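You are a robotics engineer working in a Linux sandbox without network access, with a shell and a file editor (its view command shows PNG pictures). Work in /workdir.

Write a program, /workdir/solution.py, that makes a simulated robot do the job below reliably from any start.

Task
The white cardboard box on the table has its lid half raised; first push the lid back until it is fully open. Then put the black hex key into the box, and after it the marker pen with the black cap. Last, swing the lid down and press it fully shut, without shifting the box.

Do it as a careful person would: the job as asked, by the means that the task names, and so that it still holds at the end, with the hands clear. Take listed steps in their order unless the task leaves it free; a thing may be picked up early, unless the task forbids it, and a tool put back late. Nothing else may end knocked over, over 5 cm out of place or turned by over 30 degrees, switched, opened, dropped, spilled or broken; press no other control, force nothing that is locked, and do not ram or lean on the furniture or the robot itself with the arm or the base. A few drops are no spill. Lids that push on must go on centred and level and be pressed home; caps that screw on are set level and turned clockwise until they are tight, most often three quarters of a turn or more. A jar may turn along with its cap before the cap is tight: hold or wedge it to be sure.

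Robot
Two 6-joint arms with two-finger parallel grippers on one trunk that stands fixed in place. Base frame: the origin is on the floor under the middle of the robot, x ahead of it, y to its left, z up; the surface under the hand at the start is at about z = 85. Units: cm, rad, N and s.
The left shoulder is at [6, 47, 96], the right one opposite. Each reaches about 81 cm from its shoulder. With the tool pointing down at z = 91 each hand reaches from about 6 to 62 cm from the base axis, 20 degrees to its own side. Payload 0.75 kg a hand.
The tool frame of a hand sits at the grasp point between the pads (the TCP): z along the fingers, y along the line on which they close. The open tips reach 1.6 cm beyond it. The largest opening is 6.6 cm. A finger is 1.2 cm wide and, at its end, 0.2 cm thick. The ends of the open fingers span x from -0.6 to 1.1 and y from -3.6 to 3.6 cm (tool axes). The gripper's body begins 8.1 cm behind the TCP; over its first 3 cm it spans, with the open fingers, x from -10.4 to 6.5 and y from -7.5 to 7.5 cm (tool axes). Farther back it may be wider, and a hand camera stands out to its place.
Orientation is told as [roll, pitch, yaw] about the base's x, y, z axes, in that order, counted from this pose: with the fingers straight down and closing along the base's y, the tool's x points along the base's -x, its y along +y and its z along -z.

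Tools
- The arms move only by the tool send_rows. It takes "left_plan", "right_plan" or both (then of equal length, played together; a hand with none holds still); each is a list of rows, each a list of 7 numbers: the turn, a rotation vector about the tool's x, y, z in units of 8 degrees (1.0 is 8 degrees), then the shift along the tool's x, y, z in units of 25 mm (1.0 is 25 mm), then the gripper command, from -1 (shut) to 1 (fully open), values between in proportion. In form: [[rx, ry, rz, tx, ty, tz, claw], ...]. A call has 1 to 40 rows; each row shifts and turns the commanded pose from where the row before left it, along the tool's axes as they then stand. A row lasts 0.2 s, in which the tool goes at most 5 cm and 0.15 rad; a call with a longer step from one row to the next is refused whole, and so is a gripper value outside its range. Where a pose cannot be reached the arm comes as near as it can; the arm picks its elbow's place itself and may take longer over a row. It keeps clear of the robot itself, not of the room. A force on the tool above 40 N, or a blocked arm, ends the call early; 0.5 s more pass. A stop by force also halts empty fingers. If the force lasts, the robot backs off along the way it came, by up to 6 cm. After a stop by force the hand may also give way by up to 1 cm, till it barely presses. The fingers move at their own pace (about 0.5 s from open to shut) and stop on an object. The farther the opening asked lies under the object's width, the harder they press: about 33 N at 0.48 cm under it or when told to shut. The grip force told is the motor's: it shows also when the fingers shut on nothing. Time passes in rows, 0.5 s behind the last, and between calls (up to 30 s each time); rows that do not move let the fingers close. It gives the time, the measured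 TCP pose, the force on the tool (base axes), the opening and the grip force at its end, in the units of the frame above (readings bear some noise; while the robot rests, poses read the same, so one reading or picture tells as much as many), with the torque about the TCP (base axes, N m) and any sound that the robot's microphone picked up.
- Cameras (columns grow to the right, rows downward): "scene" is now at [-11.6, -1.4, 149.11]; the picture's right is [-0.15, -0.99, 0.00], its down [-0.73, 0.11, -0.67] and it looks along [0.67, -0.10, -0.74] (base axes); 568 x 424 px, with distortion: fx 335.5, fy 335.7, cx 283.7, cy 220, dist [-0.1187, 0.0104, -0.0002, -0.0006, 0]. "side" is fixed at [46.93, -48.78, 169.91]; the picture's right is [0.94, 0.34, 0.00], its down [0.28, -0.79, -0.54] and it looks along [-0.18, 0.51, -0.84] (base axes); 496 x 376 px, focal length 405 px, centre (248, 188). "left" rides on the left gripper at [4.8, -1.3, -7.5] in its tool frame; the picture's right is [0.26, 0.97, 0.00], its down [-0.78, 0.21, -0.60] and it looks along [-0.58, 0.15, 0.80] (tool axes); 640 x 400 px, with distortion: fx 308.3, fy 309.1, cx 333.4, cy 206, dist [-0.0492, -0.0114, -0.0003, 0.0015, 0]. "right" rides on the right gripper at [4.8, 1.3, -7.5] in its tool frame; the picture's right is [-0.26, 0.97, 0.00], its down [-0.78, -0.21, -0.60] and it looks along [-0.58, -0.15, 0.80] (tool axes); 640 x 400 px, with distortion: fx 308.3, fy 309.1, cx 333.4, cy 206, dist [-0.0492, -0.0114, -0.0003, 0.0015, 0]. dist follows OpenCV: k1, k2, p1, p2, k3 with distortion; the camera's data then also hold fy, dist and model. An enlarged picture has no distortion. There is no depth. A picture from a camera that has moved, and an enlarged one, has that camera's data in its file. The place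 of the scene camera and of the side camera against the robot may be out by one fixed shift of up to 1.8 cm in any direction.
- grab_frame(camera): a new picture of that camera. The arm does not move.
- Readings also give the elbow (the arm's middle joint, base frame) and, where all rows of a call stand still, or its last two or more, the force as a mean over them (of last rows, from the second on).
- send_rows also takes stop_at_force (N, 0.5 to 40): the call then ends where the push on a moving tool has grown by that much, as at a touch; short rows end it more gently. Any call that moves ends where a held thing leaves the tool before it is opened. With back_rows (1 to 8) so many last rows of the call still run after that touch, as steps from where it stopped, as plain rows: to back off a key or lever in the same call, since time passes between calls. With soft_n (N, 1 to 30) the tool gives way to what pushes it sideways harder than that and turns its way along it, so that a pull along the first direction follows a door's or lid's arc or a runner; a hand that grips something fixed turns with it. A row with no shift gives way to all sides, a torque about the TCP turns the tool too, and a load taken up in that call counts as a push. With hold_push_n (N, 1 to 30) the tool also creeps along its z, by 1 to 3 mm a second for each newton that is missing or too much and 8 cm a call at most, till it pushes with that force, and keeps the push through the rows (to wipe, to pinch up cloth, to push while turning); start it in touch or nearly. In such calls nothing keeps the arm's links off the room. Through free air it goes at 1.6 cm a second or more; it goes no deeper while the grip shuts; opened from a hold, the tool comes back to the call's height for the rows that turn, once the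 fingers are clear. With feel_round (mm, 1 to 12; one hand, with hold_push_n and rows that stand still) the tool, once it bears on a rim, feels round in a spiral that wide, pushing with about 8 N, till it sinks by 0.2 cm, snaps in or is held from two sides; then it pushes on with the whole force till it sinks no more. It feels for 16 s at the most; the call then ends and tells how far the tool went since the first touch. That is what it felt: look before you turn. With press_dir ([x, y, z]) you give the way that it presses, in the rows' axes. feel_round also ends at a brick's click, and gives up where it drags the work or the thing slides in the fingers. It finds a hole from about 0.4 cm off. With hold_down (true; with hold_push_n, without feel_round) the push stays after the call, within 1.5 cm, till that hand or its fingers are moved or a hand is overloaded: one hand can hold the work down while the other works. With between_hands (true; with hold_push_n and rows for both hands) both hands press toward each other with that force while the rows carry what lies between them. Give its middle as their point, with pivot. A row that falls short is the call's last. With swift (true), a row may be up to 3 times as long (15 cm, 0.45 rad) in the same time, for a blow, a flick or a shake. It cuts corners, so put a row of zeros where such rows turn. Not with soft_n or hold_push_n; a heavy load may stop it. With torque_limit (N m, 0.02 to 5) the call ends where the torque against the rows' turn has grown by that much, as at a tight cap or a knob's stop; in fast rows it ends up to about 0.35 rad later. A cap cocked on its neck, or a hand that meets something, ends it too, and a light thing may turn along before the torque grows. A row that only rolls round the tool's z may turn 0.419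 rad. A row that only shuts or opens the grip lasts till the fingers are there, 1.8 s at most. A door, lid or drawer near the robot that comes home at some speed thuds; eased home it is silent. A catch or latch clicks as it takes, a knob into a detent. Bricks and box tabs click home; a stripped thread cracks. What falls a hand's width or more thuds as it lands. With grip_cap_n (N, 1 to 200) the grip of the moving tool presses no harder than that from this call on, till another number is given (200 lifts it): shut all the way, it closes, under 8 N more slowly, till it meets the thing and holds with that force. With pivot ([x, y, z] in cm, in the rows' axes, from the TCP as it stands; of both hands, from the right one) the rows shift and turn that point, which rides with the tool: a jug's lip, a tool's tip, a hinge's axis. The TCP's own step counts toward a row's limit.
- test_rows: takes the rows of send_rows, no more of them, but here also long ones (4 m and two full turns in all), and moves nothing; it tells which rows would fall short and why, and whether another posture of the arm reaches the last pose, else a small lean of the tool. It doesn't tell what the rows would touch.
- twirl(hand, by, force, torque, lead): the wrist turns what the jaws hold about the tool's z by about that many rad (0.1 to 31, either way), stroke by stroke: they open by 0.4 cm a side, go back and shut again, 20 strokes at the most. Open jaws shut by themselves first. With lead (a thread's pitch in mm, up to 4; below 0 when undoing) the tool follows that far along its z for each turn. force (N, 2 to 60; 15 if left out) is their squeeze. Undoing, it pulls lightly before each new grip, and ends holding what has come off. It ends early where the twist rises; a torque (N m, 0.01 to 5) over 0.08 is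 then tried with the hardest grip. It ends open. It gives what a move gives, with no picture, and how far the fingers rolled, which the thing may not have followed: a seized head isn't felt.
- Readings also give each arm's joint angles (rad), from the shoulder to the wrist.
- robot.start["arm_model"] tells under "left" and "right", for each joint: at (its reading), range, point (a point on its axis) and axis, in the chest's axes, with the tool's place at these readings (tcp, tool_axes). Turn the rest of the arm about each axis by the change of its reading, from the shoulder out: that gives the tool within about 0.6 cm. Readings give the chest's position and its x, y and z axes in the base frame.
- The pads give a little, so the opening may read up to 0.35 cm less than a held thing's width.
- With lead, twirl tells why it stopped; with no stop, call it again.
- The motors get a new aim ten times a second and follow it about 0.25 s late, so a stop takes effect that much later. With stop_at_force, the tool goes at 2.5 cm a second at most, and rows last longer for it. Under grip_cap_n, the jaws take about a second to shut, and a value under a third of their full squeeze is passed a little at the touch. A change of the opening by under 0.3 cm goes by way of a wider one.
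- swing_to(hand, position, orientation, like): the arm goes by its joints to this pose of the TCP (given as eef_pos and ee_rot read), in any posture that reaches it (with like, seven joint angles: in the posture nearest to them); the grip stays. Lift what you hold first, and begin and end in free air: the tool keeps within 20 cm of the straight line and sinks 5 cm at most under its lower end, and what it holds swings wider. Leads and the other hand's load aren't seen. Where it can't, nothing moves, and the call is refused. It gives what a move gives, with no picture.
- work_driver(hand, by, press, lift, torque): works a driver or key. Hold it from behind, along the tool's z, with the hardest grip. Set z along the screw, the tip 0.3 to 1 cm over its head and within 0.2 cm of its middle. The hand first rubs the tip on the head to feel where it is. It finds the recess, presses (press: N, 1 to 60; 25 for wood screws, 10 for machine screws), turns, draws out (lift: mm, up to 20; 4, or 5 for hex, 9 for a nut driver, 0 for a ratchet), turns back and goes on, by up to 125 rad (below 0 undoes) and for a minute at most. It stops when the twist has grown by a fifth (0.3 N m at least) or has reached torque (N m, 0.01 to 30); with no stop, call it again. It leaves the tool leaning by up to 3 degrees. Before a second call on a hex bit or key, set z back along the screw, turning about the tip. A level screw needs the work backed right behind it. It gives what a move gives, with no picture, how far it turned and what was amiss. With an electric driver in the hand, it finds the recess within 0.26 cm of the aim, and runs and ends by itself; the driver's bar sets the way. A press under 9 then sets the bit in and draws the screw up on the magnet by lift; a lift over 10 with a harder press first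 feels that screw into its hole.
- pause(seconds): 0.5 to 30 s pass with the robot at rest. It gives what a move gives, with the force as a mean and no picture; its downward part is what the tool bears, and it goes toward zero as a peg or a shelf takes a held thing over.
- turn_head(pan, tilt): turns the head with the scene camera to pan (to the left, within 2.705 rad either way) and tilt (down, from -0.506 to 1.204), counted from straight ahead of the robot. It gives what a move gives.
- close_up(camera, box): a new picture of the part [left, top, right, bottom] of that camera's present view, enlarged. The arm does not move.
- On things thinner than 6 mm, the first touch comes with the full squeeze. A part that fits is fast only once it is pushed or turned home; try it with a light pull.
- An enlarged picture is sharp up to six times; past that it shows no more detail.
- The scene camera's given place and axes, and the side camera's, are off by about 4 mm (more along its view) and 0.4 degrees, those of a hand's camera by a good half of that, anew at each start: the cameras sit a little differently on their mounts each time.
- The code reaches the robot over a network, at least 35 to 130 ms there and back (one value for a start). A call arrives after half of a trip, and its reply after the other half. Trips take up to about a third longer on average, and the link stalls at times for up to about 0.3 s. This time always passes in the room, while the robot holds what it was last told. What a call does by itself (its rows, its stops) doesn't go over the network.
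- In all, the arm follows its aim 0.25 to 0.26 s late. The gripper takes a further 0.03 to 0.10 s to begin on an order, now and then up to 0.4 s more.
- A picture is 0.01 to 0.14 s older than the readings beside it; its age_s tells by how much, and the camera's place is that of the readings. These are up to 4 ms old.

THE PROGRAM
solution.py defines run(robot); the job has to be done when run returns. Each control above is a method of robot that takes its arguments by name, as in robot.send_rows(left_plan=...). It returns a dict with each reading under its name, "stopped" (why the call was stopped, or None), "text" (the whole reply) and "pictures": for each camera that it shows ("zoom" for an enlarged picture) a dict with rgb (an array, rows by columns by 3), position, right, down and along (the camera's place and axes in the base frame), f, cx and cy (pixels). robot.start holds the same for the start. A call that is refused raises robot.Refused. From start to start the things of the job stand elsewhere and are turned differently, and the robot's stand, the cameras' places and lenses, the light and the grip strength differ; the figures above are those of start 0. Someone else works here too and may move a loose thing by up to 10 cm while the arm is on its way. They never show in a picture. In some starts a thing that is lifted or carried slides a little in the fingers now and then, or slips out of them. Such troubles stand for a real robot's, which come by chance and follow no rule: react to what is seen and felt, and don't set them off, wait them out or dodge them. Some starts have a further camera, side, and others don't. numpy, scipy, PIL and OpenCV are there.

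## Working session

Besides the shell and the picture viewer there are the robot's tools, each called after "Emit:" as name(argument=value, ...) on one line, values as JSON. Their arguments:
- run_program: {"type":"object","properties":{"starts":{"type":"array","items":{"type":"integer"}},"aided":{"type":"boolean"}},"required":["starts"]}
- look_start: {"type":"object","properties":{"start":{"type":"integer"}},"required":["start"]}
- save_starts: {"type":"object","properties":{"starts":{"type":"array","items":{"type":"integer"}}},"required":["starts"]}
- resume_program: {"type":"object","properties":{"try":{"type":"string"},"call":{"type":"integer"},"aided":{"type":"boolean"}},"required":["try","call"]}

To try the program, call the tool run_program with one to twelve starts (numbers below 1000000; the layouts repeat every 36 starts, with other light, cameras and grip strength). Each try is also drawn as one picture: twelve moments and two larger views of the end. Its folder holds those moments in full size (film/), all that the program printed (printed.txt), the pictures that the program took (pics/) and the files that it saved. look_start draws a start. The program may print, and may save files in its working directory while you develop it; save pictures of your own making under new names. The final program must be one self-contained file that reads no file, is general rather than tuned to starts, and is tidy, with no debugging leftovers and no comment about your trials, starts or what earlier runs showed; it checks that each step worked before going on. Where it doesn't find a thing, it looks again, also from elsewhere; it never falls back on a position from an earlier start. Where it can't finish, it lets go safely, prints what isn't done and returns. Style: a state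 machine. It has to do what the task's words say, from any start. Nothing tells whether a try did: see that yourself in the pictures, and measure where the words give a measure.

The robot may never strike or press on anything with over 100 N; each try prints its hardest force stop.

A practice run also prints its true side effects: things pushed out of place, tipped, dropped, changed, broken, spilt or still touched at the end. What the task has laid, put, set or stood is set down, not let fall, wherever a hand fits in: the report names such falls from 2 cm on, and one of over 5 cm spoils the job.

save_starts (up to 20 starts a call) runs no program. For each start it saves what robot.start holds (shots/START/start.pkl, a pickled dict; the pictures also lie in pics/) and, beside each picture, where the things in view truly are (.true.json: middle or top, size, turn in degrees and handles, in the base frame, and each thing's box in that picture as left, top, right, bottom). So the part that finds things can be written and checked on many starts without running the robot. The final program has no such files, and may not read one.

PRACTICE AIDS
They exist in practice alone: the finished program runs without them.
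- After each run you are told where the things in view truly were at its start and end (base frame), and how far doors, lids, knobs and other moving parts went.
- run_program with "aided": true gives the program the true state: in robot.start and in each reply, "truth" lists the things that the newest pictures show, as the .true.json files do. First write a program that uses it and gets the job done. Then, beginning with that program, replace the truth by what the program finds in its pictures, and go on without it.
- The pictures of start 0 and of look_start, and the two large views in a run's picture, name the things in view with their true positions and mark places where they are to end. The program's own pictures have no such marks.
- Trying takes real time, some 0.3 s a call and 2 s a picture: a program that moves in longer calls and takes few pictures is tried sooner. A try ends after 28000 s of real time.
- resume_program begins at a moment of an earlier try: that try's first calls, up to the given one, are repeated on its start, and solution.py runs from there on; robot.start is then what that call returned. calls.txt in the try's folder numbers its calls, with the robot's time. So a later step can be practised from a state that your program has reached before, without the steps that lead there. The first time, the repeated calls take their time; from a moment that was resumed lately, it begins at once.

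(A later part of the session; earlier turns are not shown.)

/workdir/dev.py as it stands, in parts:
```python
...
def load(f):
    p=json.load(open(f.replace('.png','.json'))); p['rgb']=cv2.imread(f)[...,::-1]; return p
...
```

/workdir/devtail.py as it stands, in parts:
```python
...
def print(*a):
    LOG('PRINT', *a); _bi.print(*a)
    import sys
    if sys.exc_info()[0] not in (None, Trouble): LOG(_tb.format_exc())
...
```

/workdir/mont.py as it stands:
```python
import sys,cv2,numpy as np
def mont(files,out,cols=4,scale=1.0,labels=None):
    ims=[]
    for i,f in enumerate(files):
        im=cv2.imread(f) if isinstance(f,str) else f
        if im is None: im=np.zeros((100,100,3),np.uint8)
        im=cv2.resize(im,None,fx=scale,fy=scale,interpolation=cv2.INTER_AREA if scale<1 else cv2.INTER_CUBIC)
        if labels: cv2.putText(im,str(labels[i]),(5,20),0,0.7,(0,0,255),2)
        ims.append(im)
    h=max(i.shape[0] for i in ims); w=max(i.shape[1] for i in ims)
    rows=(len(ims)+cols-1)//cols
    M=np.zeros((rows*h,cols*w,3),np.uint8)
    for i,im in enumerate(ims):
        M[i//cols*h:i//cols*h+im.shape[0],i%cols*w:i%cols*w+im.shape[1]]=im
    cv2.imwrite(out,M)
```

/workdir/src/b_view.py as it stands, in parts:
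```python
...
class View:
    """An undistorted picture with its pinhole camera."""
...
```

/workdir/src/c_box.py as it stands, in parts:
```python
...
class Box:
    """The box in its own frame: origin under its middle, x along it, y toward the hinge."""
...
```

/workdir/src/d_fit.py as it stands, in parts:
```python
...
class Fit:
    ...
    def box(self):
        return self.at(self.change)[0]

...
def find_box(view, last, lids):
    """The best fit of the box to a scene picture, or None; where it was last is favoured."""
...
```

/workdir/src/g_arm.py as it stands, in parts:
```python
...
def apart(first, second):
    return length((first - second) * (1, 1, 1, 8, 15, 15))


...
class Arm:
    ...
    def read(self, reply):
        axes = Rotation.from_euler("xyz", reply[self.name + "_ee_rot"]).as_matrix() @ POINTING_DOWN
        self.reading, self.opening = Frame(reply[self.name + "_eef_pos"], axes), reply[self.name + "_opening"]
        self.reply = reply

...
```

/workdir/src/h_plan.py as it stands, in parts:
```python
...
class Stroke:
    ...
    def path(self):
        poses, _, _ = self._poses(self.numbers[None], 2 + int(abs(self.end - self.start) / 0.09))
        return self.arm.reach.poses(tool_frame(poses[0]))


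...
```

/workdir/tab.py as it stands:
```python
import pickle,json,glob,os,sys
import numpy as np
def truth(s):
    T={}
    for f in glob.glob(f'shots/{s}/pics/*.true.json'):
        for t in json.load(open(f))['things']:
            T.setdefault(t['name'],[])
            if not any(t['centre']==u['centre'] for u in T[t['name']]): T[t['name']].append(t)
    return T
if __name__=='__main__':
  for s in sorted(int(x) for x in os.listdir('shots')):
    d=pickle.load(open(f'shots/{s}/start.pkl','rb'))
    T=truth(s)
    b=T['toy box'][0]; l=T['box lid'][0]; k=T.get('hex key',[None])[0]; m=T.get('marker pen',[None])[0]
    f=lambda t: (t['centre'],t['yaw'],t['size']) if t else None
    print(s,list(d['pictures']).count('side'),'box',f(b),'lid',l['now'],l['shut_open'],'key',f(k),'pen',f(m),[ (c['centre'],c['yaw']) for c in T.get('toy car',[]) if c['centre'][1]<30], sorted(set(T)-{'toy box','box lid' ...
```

View /workdir/runs/046_start1000/film.png

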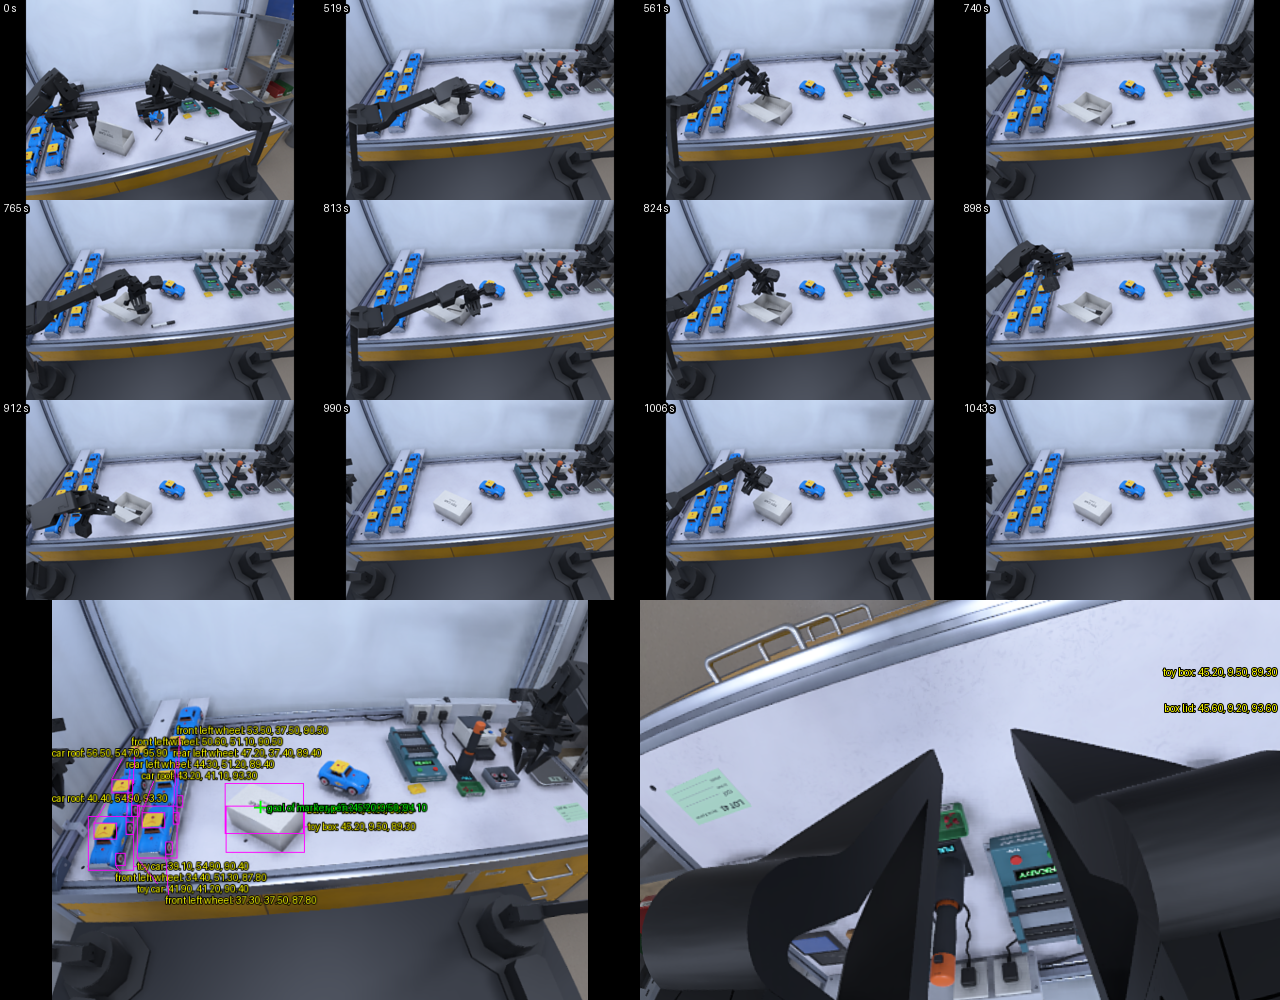

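```bash
cd /workdir; cp solution.py old/solution_046.py; cp -r src old/src_046; cat t22.py; ls runs/046_start1000; ls runs/046_start1000/pics | wc -l; sed -n 1,12p runs/046_start1000/calls.txt | cut -c1-220
```

```text
# when did the box move, and the lid angle then
import re,glob,sys,numpy as np
for f in sorted(sum([glob.glob(f'runs/{p}*/moves.txt') for p in sys.argv[1:]],[])):
    last=None; out=[]
    for l in open(f):
        m=re.match(r'(\d+) ([\d.]+) (\w+) (\w+) .* p=(\[.*?\]|None) .*lid=(\S+) box=(\[.*?\])',l)
        if not m: continue
        c=np.array(eval(m[7]))
        if last is not None and np.linalg.norm(c-last)>0.15: out.append(f'{m[1]}:{m[4][0]} {(c-last).round(1)} lid {m[6]}')
        if last is None or np.linalg.norm(c-last)>0.15: last=c
    print(f.split('/')[1],' | '.join(out))
calls.txt
film
film.png
pics
printed.txt
solution.py
500
1 1.4 s send_rows
2 2.8 s send_rows
3 4.0 s send_rows
4 5.1 s send_rows
5 6.3 s send_rows
6 7.7 s send_rows
7 9.2 s send_rows
8 10.5 s send_rows
9 11.7 s send_rows
10 12.9 s send_rows
11 14.1 s turn_head
12 14.1 s grab_frame
```

```bash
cd /workdir; cat > t35.py <<'E'
# box pose in each scene picture of a run (program's own fit), to see when it moved
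import sys
exec(open('dev.py').read())
run=sys.argv[1]; b=Box(float(sys.argv[2]),float(sys.argv[3]),np.radians(float(sys.argv[4])),np.radians(75))
calls={}
for f in sorted(glob.glob(f'runs/{run}/pics/*_scene.png'))[1::int(sys.argv[5])]:
    v=View(load(f)); fit=find_box(v,b,[b.lid])
    if fit is None: continue
    if fit.quality>0.45 and fit.box.apart(b)<4: b=fit.box
    print(os.path.basename(f),fit.box.origin[:2],round(np.degrees(fit.box.yaw),1),'lid',round(np.degrees(fit.box.lid)),'q',round(fit.quality,2),flush=True)
E
ls runs/046_start1000/pics/*_scene.png | wc -l; ls runs/046_start1000/pics | sed -n 1,30p | tr '\n' ' '; timeout 500 python t35.py 046_start1000 45.3 8.8 56 2
```

```text
150
000_left.json 000_left.png 000_right.json 000_right.png 000_scene.json 000_scene.png 000_side.json 000_side.png 014_scene.json 014_scene.png 015_zoom.json 015_zoom.png 016_zoom.json 016_zoom.png 017_zoom.json 017_zoom.png 027_scene.json 027_scene.png 029_scene.json 029_scene.png 030_right.json 030_right.png 032_scene.json 032_scene.png 034_scene.json 034_scene.png 036_scene.json 036_scene.png 038_scene.json 038_scene.png 014_scene.png [45.03  8.78] 55.5 lid 76 q 0.78
029_scene.png [45.07  8.74] 55.4 lid 75 q 0.78
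034_scene.png [45.03  8.78] 55.4 lid 76 q 0.78
038_scene.png [45.09  8.74] 55.4 lid 76 q 0.76
045_scene.png [45.03  8.78] 55.4 lid 76 q 0.76
049_scene.png [45.03  8.78] 55.4 lid 76 q 0.77
120_scene.png [45.03  9.33] 53.3 lid 152 q 0.78
135_scene.png [45.02  9.32] 53.5 lid 152 q 0.76
139_scene.png [45.02  9.32] 53.4 lid 152 q 0.76
143_scene.png [45.01  9.33] 53.4 lid 152 q 0.77
147_scene.png [44.99  9.33] 53.3 lid 151 q 0.79
153_scene.png [45.02  9.31] 53.2 lid 152 q 0.77
157_scene.png [44.9   9.33] 53.4 lid 151 q 0.78
161_scene.png [44.99  9.33] 53.3 lid 151 q 0.77
185_scene.png [45.01  9.33] 53.4 lid 152 q 0.79
192_scene.png [45.01  9.33] 53.3 lid 152 q 0.79
196_scene.png [44.9   9.33] 53.4 lid 152 q 0.78
200_scene.png [45.01  9.33] 53.3 lid 152 q 0.79
226_scene.png [45.01  9.34] 53.3 lid 151 q 0.78
232_scene.png [44.99  9.32] 53.3 lid 151 q 0.79
238_scene.png [45.    9.33] 53.4 lid 152 q 0.78
244_scene.png [45.    9.33] 53.4 lid 151 q 0.78
250_scene.png [44.94  9.34] 53.3 lid 151 q 0.78
256_scene.png [44.89  9.31] 53.4 lid 151 q 0.79
292_scene.png [45.    9.34] 53.4 lid 151 q 0.78
296_scene.png [45.02  9.33] 53.2 lid 151 q 0.8
301_scene.png [45.01  9.33] 53.3 lid 151 q 0.78
306_scene.png [44.99  9.33] 53.2 lid 151 q 0.78
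310_scene.png [45.    9.33] 53.1 lid 152 q 0.8
314_scene.png [44.88  9.36] 53.5 lid 151 q 0.77
318_scene.png [44.87  9.33] 53.4 lid 151 q 0.77
322_scene.png [45.01  9.37] 53.4 lid 151 q 0.7
326_scene.png [45.    9.24] 53.4 lid 0 q 0.58
332_scene.png [45.07  9.29] 53.4 lid 152 q 0.72
336_scene.png [45.11  9.31] 53.3 lid 152 q 0.62
340_scene.png [45.08  9.35] 53.3 lid 152 q 0.57
370_scene.png [44.93  9.32] 52.9 lid 151 q 0.48
376_scene.png [44.99  9.31] 53.3 lid 151 q 0.65
382_scene.png [44.98  9.3 ] 52.9 lid 152 q 0.71
388_scene.png [45.    9.33] 53.4 lid 151 q 0.78
394_scene.png [44.99  9.35] 53.4 lid 151 q 0.74
400_scene.png [44.94  9.35] 53.3 lid 151 q 0.77
406_scene.png [45.02  9.32] 53.1 lid 152 q 0.8
412_scene.png [45.03  9.33] 53.1 lid 152 q 0.78
418_scene.png [44.96  9.33] 53.2 lid 152 q 0.79
424_scene.png [45.06  9.31] 53.0 lid 152 q 0.77
451_scene.png [45.04  9.31] 53.1 lid 152 q 0.81
455_scene.png [45.01  9.32] 53.3 lid 151 q 0.82
515_scene.png [45.04  9.32] 53.3 lid 152 q 0.8
521_scene.png [44.96  9.34] 53.3 lid 152 q 0.8
527_scene.png [45.03  9.33] 53.3 lid 152 q 0.79
533_scene.png [44.97  9.31] 53.2 lid 152 q 0.79
539_scene.png [44.96  9.32] 53.4 lid 152 q 0.79
572_scene.png [45.01  9.33] 53.3 lid 152 q 0.8
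576_scene.png [45.02  9.33] 53.3 lid 152 q 0.8
581_scene.png [45.04  9.32] 53.2 lid 152 q 0.8
585_scene.png [45.02  9.33] 53.5 lid 151 q 0.79
589_scene.png [44.99  9.33] 53.4 lid 151 q 0.76
593_scene.png [45.13  9.31] 53.2 lid 152 q 0.5
599_scene.png [45.05  9.34] 53.4 lid 152 q 0.75
603_scene.png [44.99  9.3 ] 53.4 lid 152 q 0.74
607_scene.png [44.96  9.37] 53.2 lid 151 q 0.63
628_scene.png [45.    9.29] 52.9 lid 151 q 0.66
634_scene.png [45.03  9.32] 53.2 lid 151 q 0.78
640_scene.png [45.06  9.33] 53.2 lid 152 q 0.78
677_scene.png [45.05  9.3 ] 53.1 lid 152 q 0.79
681_scene.png [44.91  9.33] 53.2 lid 152 q 0.82
700_scene.png [45.02  9.33] 53.2 lid 152 q 0.84
704_scene.png [45.03  9.32] 53.2 lid 152 q 0.83
710_scene.png [45.04  9.31] 53.3 lid 152 q 0.82
714_scene.png [45.03  9.33] 53.5 lid 152 q 0.79
718_scene.png [45.03  9.34] 53.4 lid 152 q 0.8
794_scene.png [45.02  9.35] 52.9 lid 8 q 0.82
798_scene.png [45.02  9.35] 53.0 lid 8 q 0.83
827_scene.png [44.88  9.45] 52.7 lid 2 q 0.84
```

Emit:
run_program(starts=[1010,1011,1012,1013,1014,1015,1016,1017,1018,1019,1020,1021], aided=false)

```text
start 1010: the program ran to its end; ended at 1058 s after 687 calls; force stops 0; side effects: none; picture: runs/047_start1010/film.png
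truly, at the start (base frame, cm): box lid middle [53.9, 14.3, 99.7], turned to 74.9 degrees (shut 0.0, open 150.0); hex key middle [59.6, -7.7, 85.2], turned -152.0 degrees; toy box middle [52.1, 17.8, 89.3], turned -152.0 degrees; marker pen middle [57.1, -23.0, 85.9], turned -82.0 degrees; front left wheel middle [47.3, 37.5, 87.8], turned to 0.1 degrees (shut 0.0, open 360.0); car roof middle [53.2, 41.1, 93.3], turned -90.0 degrees; toy car middle [51.9, 41.2, 90.4], turned -90.0 degrees; rear left wheel middle [57.2, 37.4, 89.4], turned to 0.1 degrees (shut 0.0, open 360.0)
truly, at the end (base frame, cm): box lid middle [51.7, 18.4, 93.6], turned to -0.0 degrees (shut 0.0, open 150.0); hex key middle [53.5, 17.7, 85.6], turned -158.0 degrees; toy box middle [52.0, 17.9, 89.3], turned -152.0 degrees; marker pen middle [52.3, 18.0, 86.6], turned 18.0 degrees; car roof middle [50.4, 54.9, 93.3], turned -91.0 degrees; front left wheel middle [44.4, 51.3, 87.8], turned to 0.1 degrees (shut 0.0, open 360.0); bonnet screw middle [48.5, 41.2, 90.7], turned -90.0 degrees; car roof middle [53.2, 41.1, 93.3], turned -90.0 degrees; toy car middle [49.1, 54.9, 90.4], turned -91.0 degrees; roof screw middle [53.8, 41.1, 93.5], turned -90.0 degrees; front left wheel middle [47.3, 37.5, 87.8], turned to 0.1 degrees (shut 0.0, open 360.0); toy car middle [51.9, 41.2, 90.4], turned -90.0 degrees; rear left wheel middle [54.3, 51.2, 89.4], turned to 0.1 degrees (shut 0.0, open 360.0); rear left wheel middle [57.2, 37.4, 89.4], turned to 0.1 degrees (shut 0.0, open 360.0); front left wheel middle [60.6, 51.1, 90.5], turned to 0.3 degrees (shut 0.0, open 360.0); bonnet screw middle [64.6, 41.2, 93.3], turned -90.0 degrees
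truly, parts that move: box lid turns from 0 (shut) to 150 (open) degrees: 74.9 at the start, -0 to 150 on the way, -0 at the end; front left wheel turns from 0 (shut) to 360 (open) degrees: 0.1 at the start, 0.1 to 0.1 on the way, 0.1 at the end; rear left wheel turns from 0 (shut) to 360 (open) degrees: 0.1 at the start, 0.1 to 0.1 on the way, 0.1 at the end; front left wheel turns from 0 (shut) to 360 (open) degrees: 0.1 at the start, 0.1 to 0.1 on the way, 0.1 at the end; rear left wheel turns from 0 (shut) to 360 (open) degrees: 0.1 at the start, 0.1 to 0.1 on the way, 0.1 at the end; front left wheel turns from 0 (shut) to 360 (open) degrees: 0.1 at the start, 0.1 to 0.1 on the way, 0.1 at the end; front left wheel turns from 0 (shut) to 360 (open) degrees: 0.3 at the start, 0.3 to 0.3 on the way, 0.3 at the end; rear left wheel turns from 0 (shut) to 360 (open) degrees: 0.1 at the start, 0.1 to 0.1 on the way, 0.1 at the end
The hex key lies in the box.
The marker pen lies in the box.
Done: key and pen are in the box, its lid is shut.

start 1011: the program ran to its end; ended at 1083 s after 805 calls; force stops 0; side effects: none; picture: runs/047_start1011/film.png
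truly, at the start (base frame, cm): box lid middle [39.9, 6.8, 99.7], turned to 74.9 degrees (shut 0.0, open 150.0); hex key middle [35.8, -21.9, 85.2], turned 60.0 degrees; toy box middle [42.9, 9.4, 89.3], turned 131.0 degrees; marker pen middle [40.7, -34.6, 85.9], turned 161.0 degrees; front left wheel middle [37.3, 32.5, 87.8], turned to 0.1 degrees (shut 0.0, open 360.0); bonnet screw middle [38.5, 36.2, 90.7], turned -90.0 degrees; car roof middle [43.2, 36.1, 93.3], turned -90.0 degrees; toy car middle [41.9, 36.1, 90.4], turned -90.0 degrees; front right wheel middle [52.9, -22.7, 89.7], turned to 0.0 degrees (shut 0.0, open 360.0); rear left wheel middle [47.2, 32.4, 89.4], turned to 0.1 degrees (shut 0.0, open 360.0); car roof middle [59.7, -19.4, 94.1], turned -35.0 degrees; rear right wheel middle [58.6, -14.5, 89.7], turned to 0.0 degrees (shut 0.0, open 360.0); toy car middle [58.7, -20.8, 91.5], turned -35.0 degrees; front left wheel middle [53.5, 32.5, 90.5], turned to 0.3 degrees (shut 0.0, open 360.0); front left wheel middle [58.9, -26.9, 89.7], turned to 0.0 degrees (shut 0.0, open 360.0); front left wheel middle [34.4, 46.3, 87.8], turned to 0.1 degrees (shut 0.0, open 360.0)
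truly, at the end (base frame, cm): box lid middle [43.3, 10.1, 93.6], turned to -0.0 degrees (shut 0.0, open 150.0); hex key middle [44.6, 10.2, 85.6], turned -69.0 degrees; toy box middle [42.9, 9.8, 89.3], turned 130.0 degrees; marker pen middle [38.7, 8.1, 86.4], turned -50.0 degrees; car roof middle [40.4, 49.9, 93.3], turned -91.0 degrees; roof screw middle [41.0, 49.9, 93.5], turned -91.0 degrees; bonnet screw middle [35.7, 50.0, 90.7], turned -91.0 degrees; toy car middle [39.1, 49.9, 90.4], turned -91.0 degrees; car roof middle [43.2, 36.1, 93.3], turned -90.0 degrees; front left wheel middle [34.4, 46.3, 87.8], turned to 0.1 degrees (shut 0.0, open 360.0); roof screw middle [43.8, 36.1, 93.5], turned -90.0 degrees; bonnet screw middle [38.5, 36.2, 90.7], turned -90.0 degrees; rear left wheel middle [44.3, 46.2, 89.4], turned to 0.1 degrees (shut 0.0, open 360.0); toy car middle [41.9, 36.1, 90.4], turned -90.0 degrees; front left wheel middle [37.3, 32.5, 87.8], turned to 0.1 degrees (shut 0.0, open 360.0); front left wheel middle [50.6, 46.1, 90.5], turned to 0.3 degrees (shut 0.0, open 360.0)
truly, parts that move: box lid turns from 0 (shut) to 150 (open) degrees: 74.9 at the start, -0 to 150 on the way, -0 at the end; front left wheel turns from 0 (shut) to 360 (open) degrees: 0.1 at the start, 0.1 to 0.1 on the way, 0.1 at the end; front right wheel turns from 0 (shut) to 360 (open) degrees: 0 at the start, 0 to 0 on the way, 0 at the end; rear left wheel turns from 0 (shut) to 360 (open) degrees: 0.1 at the start, 0 to 0.1 on the way, 0.1 at the end; rear right wheel turns from 0 (shut) to 360 (open) degrees: 0 at the start, 0 to 0 on the way, 0 at the end; front left wheel turns from 0 (shut) to 360 (open) degrees: 0.3 at the start, 0.3 to 0.3 on the way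, 0.3 at the end; front left wheel turns from 0 (shut) to 360 (open) degrees: 0 at the start, 0 to 0 on the way, 0 at the end; front left wheel turns from 0 (shut) to 360 (open) degrees: 0.1 at the start, 0.1 to 0.1 on the way, 0.1 at the end
The hex key lies in the box.
The marker pen lies in the box.
Done: key and pen are in the box, its lid is shut.

start 1012: the program ran to its end; ended at 872 s after 609 calls; force stops 0; side effects: none; picture: runs/047_start1012/film.png
truly, at the start (base frame, cm): box lid middle [50.2, 8.7, 99.7], turned to 74.9 degrees (shut 0.0, open 150.0); hex key middle [45.8, -14.8, 85.2], turned -144.0 degrees; toy box middle [47.9, 5.5, 89.3], turned -36.0 degrees; marker pen middle [40.4, -33.5, 85.9], turned -130.0 degrees; car roof middle [45.4, 49.9, 93.3], turned -91.0 degrees; toy car middle [44.1, 49.9, 90.4], turned -91.0 degrees; front left wheel middle [39.4, 46.3, 87.8], turned to 0.1 degrees (shut 0.0, open 360.0); rear right wheel middle [49.5, 53.5, 89.4], turned to 0.1 degrees (shut 0.0, open 360.0); rear left wheel middle [49.3, 46.2, 89.4], turned to 0.1 degrees (shut 0.0, open 360.0); front right wheel middle [55.8, 53.5, 90.5], turned to 0.3 degrees (shut 0.0, open 360.0); front right wheel middle [57.9, -22.7, 89.7], turned to 0.0 degrees (shut 0.0, open 360.0); bonnet screw middle [43.5, 36.2, 90.7], turned -90.0 degrees; car roof middle [48.2, 36.1, 93.3], turned -90.0 degrees; front left wheel middle [55.6, 46.1, 90.5], turned to 0.3 degrees (shut 0.0, open 360.0); car roof middle [61.5, 49.7, 95.9], turned -91.0 degrees; car roof middle [64.7, -19.4, 94.1], turned -35.0 degrees
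truly, at the end (base frame, cm): box lid middle [47.5, 5.1, 93.6], turned to -0.0 degrees (shut 0.0, open 150.0); hex key middle [47.7, 7.4, 85.6], turned -57.0 degrees; toy box middle [47.9, 5.5, 89.3], turned -36.0 degrees; marker pen middle [47.9, 6.2, 86.8], turned -31.0 degrees; car roof middle [45.4, 49.9, 93.3], turned -91.0 degrees; front left wheel middle [39.4, 46.3, 87.8], turned to 0.1 degrees (shut 0.0, open 360.0); toy car middle [44.1, 49.9, 90.4], turned -91.0 degrees; car roof middle [48.2, 36.1, 93.3], turned -90.0 degrees; roof screw middle [48.8, 36.1, 93.5], turned -90.0 degrees; rear left wheel middle [49.3, 46.2, 89.4], turned to 0.1 degrees (shut 0.0, open 360.0); toy car middle [46.9, 36.1, 90.4], turned -90.0 degrees; front left wheel middle [42.3, 32.5, 87.8], turned to 0.1 degrees (shut 0.0, open 360.0); front left wheel middle [55.6, 46.1, 90.5], turned to 0.3 degrees (shut 0.0, open 360.0); rear left wheel middle [52.2, 32.4, 89.4], turned to 0.1 degrees (shut 0.0, open 360.0); car roof middle [61.5, 49.7, 95.9], turned -91.0 degrees; bonnet screw middle [59.7, 36.1, 93.3], turned -90.0 degrees
truly, parts that move: box lid turns from 0 (shut) to 150 (open) degrees: 74.9 at the start, -0 to 150 on the way, -0 at the end; front left wheel turns from 0 (shut) to 360 (open) degrees: 0.1 at the start, 0.1 to 0.1 on the way, 0.1 at the end; rear right wheel turns from 0 (shut) to 360 (open) degrees: 0.1 at the start, 0 to 0.1 on the way, 0 at the end; rear left wheel turns from 0 (shut) to 360 (open) degrees: 0.1 at the start, 0 to 0.1 on the way, 0.1 at the end; front right wheel turns from 0 (shut) to 360 (open) degrees: 0.3 at the start, 0.3 to 0.3 on the way, 0.3 at the end; front right wheel turns from 0 (shut) to 360 (open) degrees: 0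 at the start, 0 to 0 on the way, 0 at the end; front left wheel turns from 0 (shut) to 360 (open) degrees: 0.3 at the start, 0.3 to 0.3 on the way, 0.3 at the end; front right wheel turns from 0 (shut) to 360 (open) degrees: 0.3 at the start, 0 to 0.3 on the way, 0 at the end
The hex key lies in the box.
The marker pen lies in the box.
Done: key and pen are in the box, its lid is shut.

start 1013: the program ran to its end; ended at 757 s after 583 calls; force stops 0; side effects: none; picture: runs/047_start1013/film.png
truly, at the start (base frame, cm): box lid middle [52.8, 15.4, 99.7], turned to 74.9 degrees (shut 0.0, open 150.0); hex key middle [49.1, -7.9, 85.2], turned -14.0 degrees; toy box middle [54.4, 19.0, 89.3], turned 156.0 degrees; marker pen middle [49.8, -27.8, 85.9], turned -178.0 degrees; front right wheel middle [44.6, 58.7, 87.8], turned to 0.1 degrees (shut 0.0, open 360.0); car roof middle [50.4, 54.9, 93.3], turned -91.0 degrees; front left wheel middle [44.4, 51.3, 87.8], turned to 0.1 degrees (shut 0.0, open 360.0); toy car middle [49.1, 54.9, 90.4], turned -91.0 degrees; rear right wheel middle [54.4, 58.5, 89.4], turned to 0.1 degrees (shut 0.0, open 360.0); rear left wheel middle [54.3, 51.2, 89.4], turned to 0.1 degrees (shut 0.0, open 360.0); front right wheel middle [62.9, -17.7, 89.7], turned to 0.0 degrees (shut 0.0, open 360.0); car roof middle [53.2, 41.1, 93.3], turned -90.0 degrees
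truly, at the end (base frame, cm): box lid middle [54.4, 19.9, 93.6], turned to -0.0 degrees (shut 0.0, open 150.0); hex key middle [54.4, 20.6, 85.6], turned -25.0 degrees; toy box middle [54.2, 19.3, 89.3], turned 155.0 degrees; marker pen middle [54.6, 19.6, 86.7], turned -29.0 degrees; bonnet screw middle [45.7, 55.0, 90.7], turned -91.0 degrees; car roof middle [50.4, 54.9, 93.3], turned -91.0 degrees; front left wheel middle [44.4, 51.3, 87.8], turned to 0.1 degrees (shut 0.0, open 360.0); roof screw middle [51.0, 54.9, 93.5], turned -91.0 degrees; bonnet screw middle [48.5, 41.2, 90.7], turned -90.0 degrees; car roof middle [53.2, 41.1, 93.3], turned -90.0 degrees; toy car middle [49.1, 54.9, 90.4], turned -91.0 degrees; roof screw middle [53.8, 41.1, 93.5], turned -90.0 degrees; front left wheel middle [47.3, 37.5, 87.8], turned to 0.1 degrees (shut 0.0, open 360.0); toy car middle [51.9, 41.2, 90.4], turned -90.0 degrees; rear left wheel middle [54.3, 51.2, 89.4], turned to 0.1 degrees (shut 0.0, open 360.0); rear left wheel middle [57.2, 37.4, 89.4], turned to 0.1 degrees (shut 0.0, open 360.0)
truly, parts that move: box lid turns from 0 (shut) to 150 (open) degrees: 74.9 at the start, -0 to 150 on the way, -0 at the end; front right wheel turns from 0 (shut) to 360 (open) degrees: 0.1 at the start, 0.1 to 0.1 on the way, 0.1 at the end; front left wheel turns from 0 (shut) to 360 (open) degrees: 0.1 at the start, 0 to 0.1 on the way, 0.1 at the end; rear right wheel turns from 0 (shut) to 360 (open) degrees: 0.1 at the start, 0 to 0.1 on the way, 0 at the end; rear left wheel turns from 0 (shut) to 360 (open) degrees: 0.1 at the start, 0 to 0.1 on the way, 0.1 at the end; front right wheel turns from 0 (shut) to 360 (open) degrees: 0 at the start, 0 to 0 on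 the way, 0 at the end; front left wheel turns from 0 (shut) to 360 (open) degrees: 0.1 at the start, 0.1 to 0.1 on the way, 0.1 at the end; front left wheel turns from 0 (shut) to 360 (open) degrees: 0.1 at the start, 0.1 to 0.1 on the way, 0.1 at the end
The hex key lies in the box.
The marker pen lies in the box.
Done: key and pen are in the box, its lid is shut.

start 1014: the program ran to its end; ended at 833 s after 625 calls; force stops 0; side effects: none; picture: runs/047_start1014/film.png
truly, at the start (base frame, cm): box lid middle [45.2, 6.1, 99.7], turned to 74.9 degrees (shut 0.0, open 150.0); hex key middle [54.9, -5.9, 85.2], turned 166.0 degrees; toy box middle [41.3, 6.2, 89.3], turned -92.0 degrees; marker pen middle [46.6, -32.7, 85.9], turned 93.0 degrees; front right wheel middle [57.9, -12.7, 89.7], turned to 0.0 degrees (shut 0.0, open 360.0); front left wheel middle [42.3, 42.5, 87.8], turned to 0.1 degrees (shut 0.0, open 360.0)
truly, at the end (base frame, cm): box lid middle [40.6, 6.4, 93.6], turned to -0.0 degrees (shut 0.0, open 150.0); hex key middle [42.9, 4.5, 85.6], turned -103.0 degrees; toy box middle [41.1, 6.4, 89.3], turned -92.0 degrees; marker pen middle [42.9, 5.6, 86.5], turned 72.0 degrees; car roof middle [48.2, 46.1, 93.3], turned -90.0 degrees; car roof middle [45.4, 59.9, 93.3], turned -91.0 degrees; front left wheel middle [39.4, 56.3, 87.8], turned to 0.1 degrees (shut 0.0, open 360.0); front left wheel middle [42.3, 42.5, 87.8], turned to 0.1 degrees (shut 0.0, open 360.0); toy car middle [46.9, 46.2, 90.4], turned -90.0 degrees; toy car middle [44.1, 59.9, 90.4], turned -91.0 degrees; rear left wheel middle [49.3, 56.2, 89.4], turned to 0.1 degrees (shut 0.0, open 360.0); rear left wheel middle [52.2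, 42.4, 89.4], turned to 0.1 degrees (shut 0.0, open 360.0); front left wheel middle [55.6, 56.1, 90.5], turned to 0.3 degrees (shut 0.0, open 360.0); front left wheel middle [58.5, 42.5, 90.5], turned to 0.3 degrees (shut 0.0, open 360.0); car roof middle [61.5, 59.7, 95.9], turned -91.0 degrees; car roof middle [64.3, 46.1, 95.9], turned -90.0 degrees
truly, parts that move: box lid turns from 0 (shut) to 150 (open) degrees: 74.9 at the start, -0 to 150 on the way, -0 at the end; front right wheel turns from 0 (shut) to 360 (open) degrees: 0 at the start, 0 to 0 on the way, 0 at the end; front left wheel turns from 0 (shut) to 360 (open) degrees: 0.1 at the start, 0 to 0.3 on the way, 0.3 at the end; rear left wheel turns from 0 (shut) to 360 (open) degrees: 0.1 at the start, 0 to 0.1 on the way, 0.1 at the end; front left wheel turns from 0 (shut) to 360 (open) degrees: 0.1 at the start, 0.1 to 0.1 on the way, 0.1 at the end; rear left wheel turns from 0 (shut) to 360 (open) degrees: 0.1 at the start, 0.1 to 0.1 on the way, 0.1 at the end; front left wheel turns from 0 (shut) to 360 (open) degrees: 0.1 at the start, 0.1 to 0.1 on the way, 0.1 at the end; front left wheel turns from 0 (shut) to 360 (open) degrees: 0.3 at the start, 0.3 to 0.3 on the way, 0.3 at the end
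SET_DOWN: the right arm: stopped in row 2 (right hand): the held thing left the tool; the commanded pose is now the measured 
The hex key lies in the box.
The marker pen lies in the box.
Done: key and pen are in the box, its lid is shut.

start 1015: the program ran to its end; ended at 1110 s after 808 calls; force stops 0; side effects: none; picture: runs/047_start1015/film.png
truly, at the start (base frame, cm): box lid middle [43.5, 9.8, 99.7], turned to 74.9 degrees (shut 0.0, open 150.0); hex key middle [44.0, -4.1, 85.2], turned 82.0 degrees; toy box middle [43.0, 13.7, 89.3], turned -172.0 degrees; marker pen middle [36.7, -33.5, 85.9], turned 83.0 degrees; front left wheel middle [42.3, 32.5, 87.8], turned to 0.1 degrees (shut 0.0, open 360.0); bonnet screw middle [43.5, 36.2, 90.7], turned -90.0 degrees; car roof middle [48.2, 36.1, 93.3], turned -90.0 degrees; toy car middle [46.9, 36.1, 90.4], turned -90.0 degrees; rear left wheel middle [52.2, 32.4, 89.4], turned to 0.1 degrees (shut 0.0, open 360.0); front right wheel middle [57.9, -22.7, 89.7], turned to 0.0 degrees (shut 0.0, open 360.0); car roof middle [64.7, -19.4, 94.1], turned -35.0 degrees; rear right wheel middle [63.6, -14.5, 89.7], turned to 0.0 degrees (shut 0.0, open 360.0); front left wheel middle [58.5, 32.5, 90.5], turned to 0.3 degrees (shut 0.0, open 360.0); front left wheel middle [39.4, 46.3, 87.8], turned to 0.1 degrees (shut 0.0, open 360.0)
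truly, at the end (base frame, cm): box lid middle [42.4, 15.3, 93.6], turned to -0.0 degrees (shut 0.0, open 150.0); hex key middle [43.1, 16.1, 85.6], turned -14.0 degrees; toy box middle [42.5, 14.8, 89.3], turned -173.0 degrees; marker pen middle [41.9, 15.2, 86.7], turned 8.0 degrees; car roof middle [45.4, 49.9, 93.3], turned -91.0 degrees; front left wheel middle [39.4, 46.3, 87.8], turned to 0.1 degrees (shut 0.0, open 360.0); toy car middle [44.1, 49.9, 90.4], turned -91.0 degrees; bonnet screw middle [43.5, 36.2, 90.7], turned -90.0 degrees; car roof middle [48.2, 36.1, 93.3], turned -90.0 degrees; roof screw middle [48.8, 36.1, 93.5], turned -90.0 degrees; rear left wheel middle [49.3, 46.2, 89.4], turned to 0.1 degrees (shut 0.0, open 360.0); toy car middle [46.9, 36.1, 90.4], turned -90.0 degrees; front left wheel middle [42.3, 32.5, 87.8], turned to 0.1 degrees (shut 0.0, open 360.0); front left wheel middle [55.6, 46.1, 90.5], turned to 0.3 degrees (shut 0.0, open 360.0); car roof middle [61.5, 49.7, 95.9], turned -91.0 degrees; rear left wheel middle [52.2, 32.4, 89.4], turned to 0.1 degrees (shut 0.0, open 360.0)
truly, parts that move: box lid turns from 0 (shut) to 150 (open) degrees: 74.9 at the start, -0 to 150 on the way, -0 at the end; front left wheel turns from 0 (shut) to 360 (open) degrees: 0.1 at the start, 0.1 to 0.1 on the way, 0.1 at the end; rear left wheel turns from 0 (shut) to 360 (open) degrees: 0.1 at the start, 0.1 to 0.3 on the way, 0.1 at the end; front right wheel turns from 0 (shut) to 360 (open) degrees: 0 at the start, 0 to 0 on the way, 0 at the end; rear right wheel turns from 0 (shut) to 360 (open) degrees: 0 at the start, 0 to 0 on the way, 0 at the end; front left wheel turns from 0 (shut) to 360 (open) degrees: 0.3 at the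 start, 0.3 to 0.3 on the way, 0.3 at the end; front left wheel turns from 0 (shut) to 360 (open) degrees: 0.1 at the start, 0.1 to 0.1 on the way, 0.1 at the end; rear left wheel turns from 0 (shut) to 360 (open) degrees: 0.1 at the start, 0.1 to 0.1 on the way, 0.1 at the end
The hex key lies in the box.
The marker pen lies in the box.
Done: key and pen are in the box, its lid is shut.

start 1016: the program ran to its end; ended at 928 s after 691 calls; force stops 0; side effects: none; picture: runs/047_start1016/film.png
truly, at the start (base frame, cm): box lid middle [47.5, 7.4, 99.7], turned to 74.9 degrees (shut 0.0, open 150.0); hex key middle [52.8, -29.9, 85.2], turned 91.0 degrees; toy box middle [51.3, 6.4, 89.3], turned 75.0 degrees; marker pen middle [48.5, -45.0, 85.9], turned -139.0 degrees; front left wheel middle [42.3, 27.5, 87.8], turned to 0.1 degrees (shut 0.0, open 360.0); bonnet screw middle [43.5, 31.2, 90.7], turned -90.0 degrees; car roof middle [48.2, 31.1, 93.3], turned -90.0 degrees; toy car middle [46.9, 31.1, 90.4], turned -90.0 degrees; rear left wheel middle [52.2, 27.4, 89.4], turned to 0.1 degrees (shut 0.0, open 360.0); front left wheel middle [58.5, 27.5, 90.5], turned to 0.3 degrees (shut 0.0, open 360.0); front right wheel middle [57.9, -27.7, 89.7], turned to 0.0 degrees (shut 0.0, open 360.0); front left wheel middle [39.4, 41.3, 87.8], turned to 0.1 degrees (shut 0.0, open 360.0)
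truly, at the end (base frame, cm): box lid middle [51.4, 6.6, 93.6], turned to -0.0 degrees (shut 0.0, open 150.0); hex key middle [52.5, 9.0, 85.6], turned -97.0 degrees; toy box middle [50.8, 6.7, 89.3], turned 76.0 degrees; marker pen middle [51.6, 7.8, 86.7], turned -89.0 degrees; car roof middle [45.4, 44.9, 93.3], turned -91.0 degrees; front left wheel middle [39.4, 41.3, 87.8], turned to 0.1 degrees (shut 0.0, open 360.0); toy car middle [44.1, 44.9, 90.4], turned -91.0 degrees; car roof middle [48.2, 31.1, 93.3], turned -90.0 degrees; rear left wheel middle [49.3, 41.2, 89.4], turned to 0.1 degrees (shut 0.0, open 360.0); toy car middle [46.9, 31.1, 90.4], turned -90.0 degrees; front left wheel middle [42.3, 27.5, 87.8], turned to 0.1 degrees (shut 0.0, open 360.0); front left wheel middle [55.6, 41.1, 90.5], turned to 0.3 degrees (shut 0.0, open 360.0); car roof middle [61.5, 44.7, 95.9], turned -91.0 degrees; toy car middle [60.2, 44.7, 93.0], turned -91.0 degrees; rear left wheel middle [52.2, 27.4, 89.4], turned to 0.1 degrees (shut 0.0, open 360.0); bonnet screw middle [59.7, 31.1, 93.3], turned -90.0 degrees
truly, parts that move: box lid turns from 0 (shut) to 150 (open) degrees: 74.9 at the start, -0 to 150 on the way, -0 at the end; front left wheel turns from 0 (shut) to 360 (open) degrees: 0.1 at the start, 0.1 to 0.1 on the way, 0.1 at the end; rear left wheel turns from 0 (shut) to 360 (open) degrees: 0.1 at the start, 0.1 to 0.1 on the way, 0.1 at the end; front left wheel turns from 0 (shut) to 360 (open) degrees: 0.3 at the start, 0.3 to 0.3 on the way, 0.3 at the end; front right wheel turns from 0 (shut) to 360 (open) degrees: 0 at the start, 0 to 0 on the way, 0 at the end; front left wheel turns from 0 (shut) to 360 (open) degrees: 0.1 at the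 start, 0.1 to 0.1 on the way, 0.1 at the end; rear left wheel turns from 0 (shut) to 360 (open) degrees: 0.1 at the start, 0.1 to 0.1 on the way, 0.1 at the end; rear left wheel turns from 0 (shut) to 360 (open) degrees: 0.1 at the start, 0.1 to 0.1 on the way, 0.1 at the end
The hex key lies in the box.
The marker pen lies in the box.
Done: key and pen are in the box, its lid is shut.

start 1017: the program ran to its end; ended at 893 s after 565 calls; force stops 0; side effects: none; picture: runs/047_start1017/film.png
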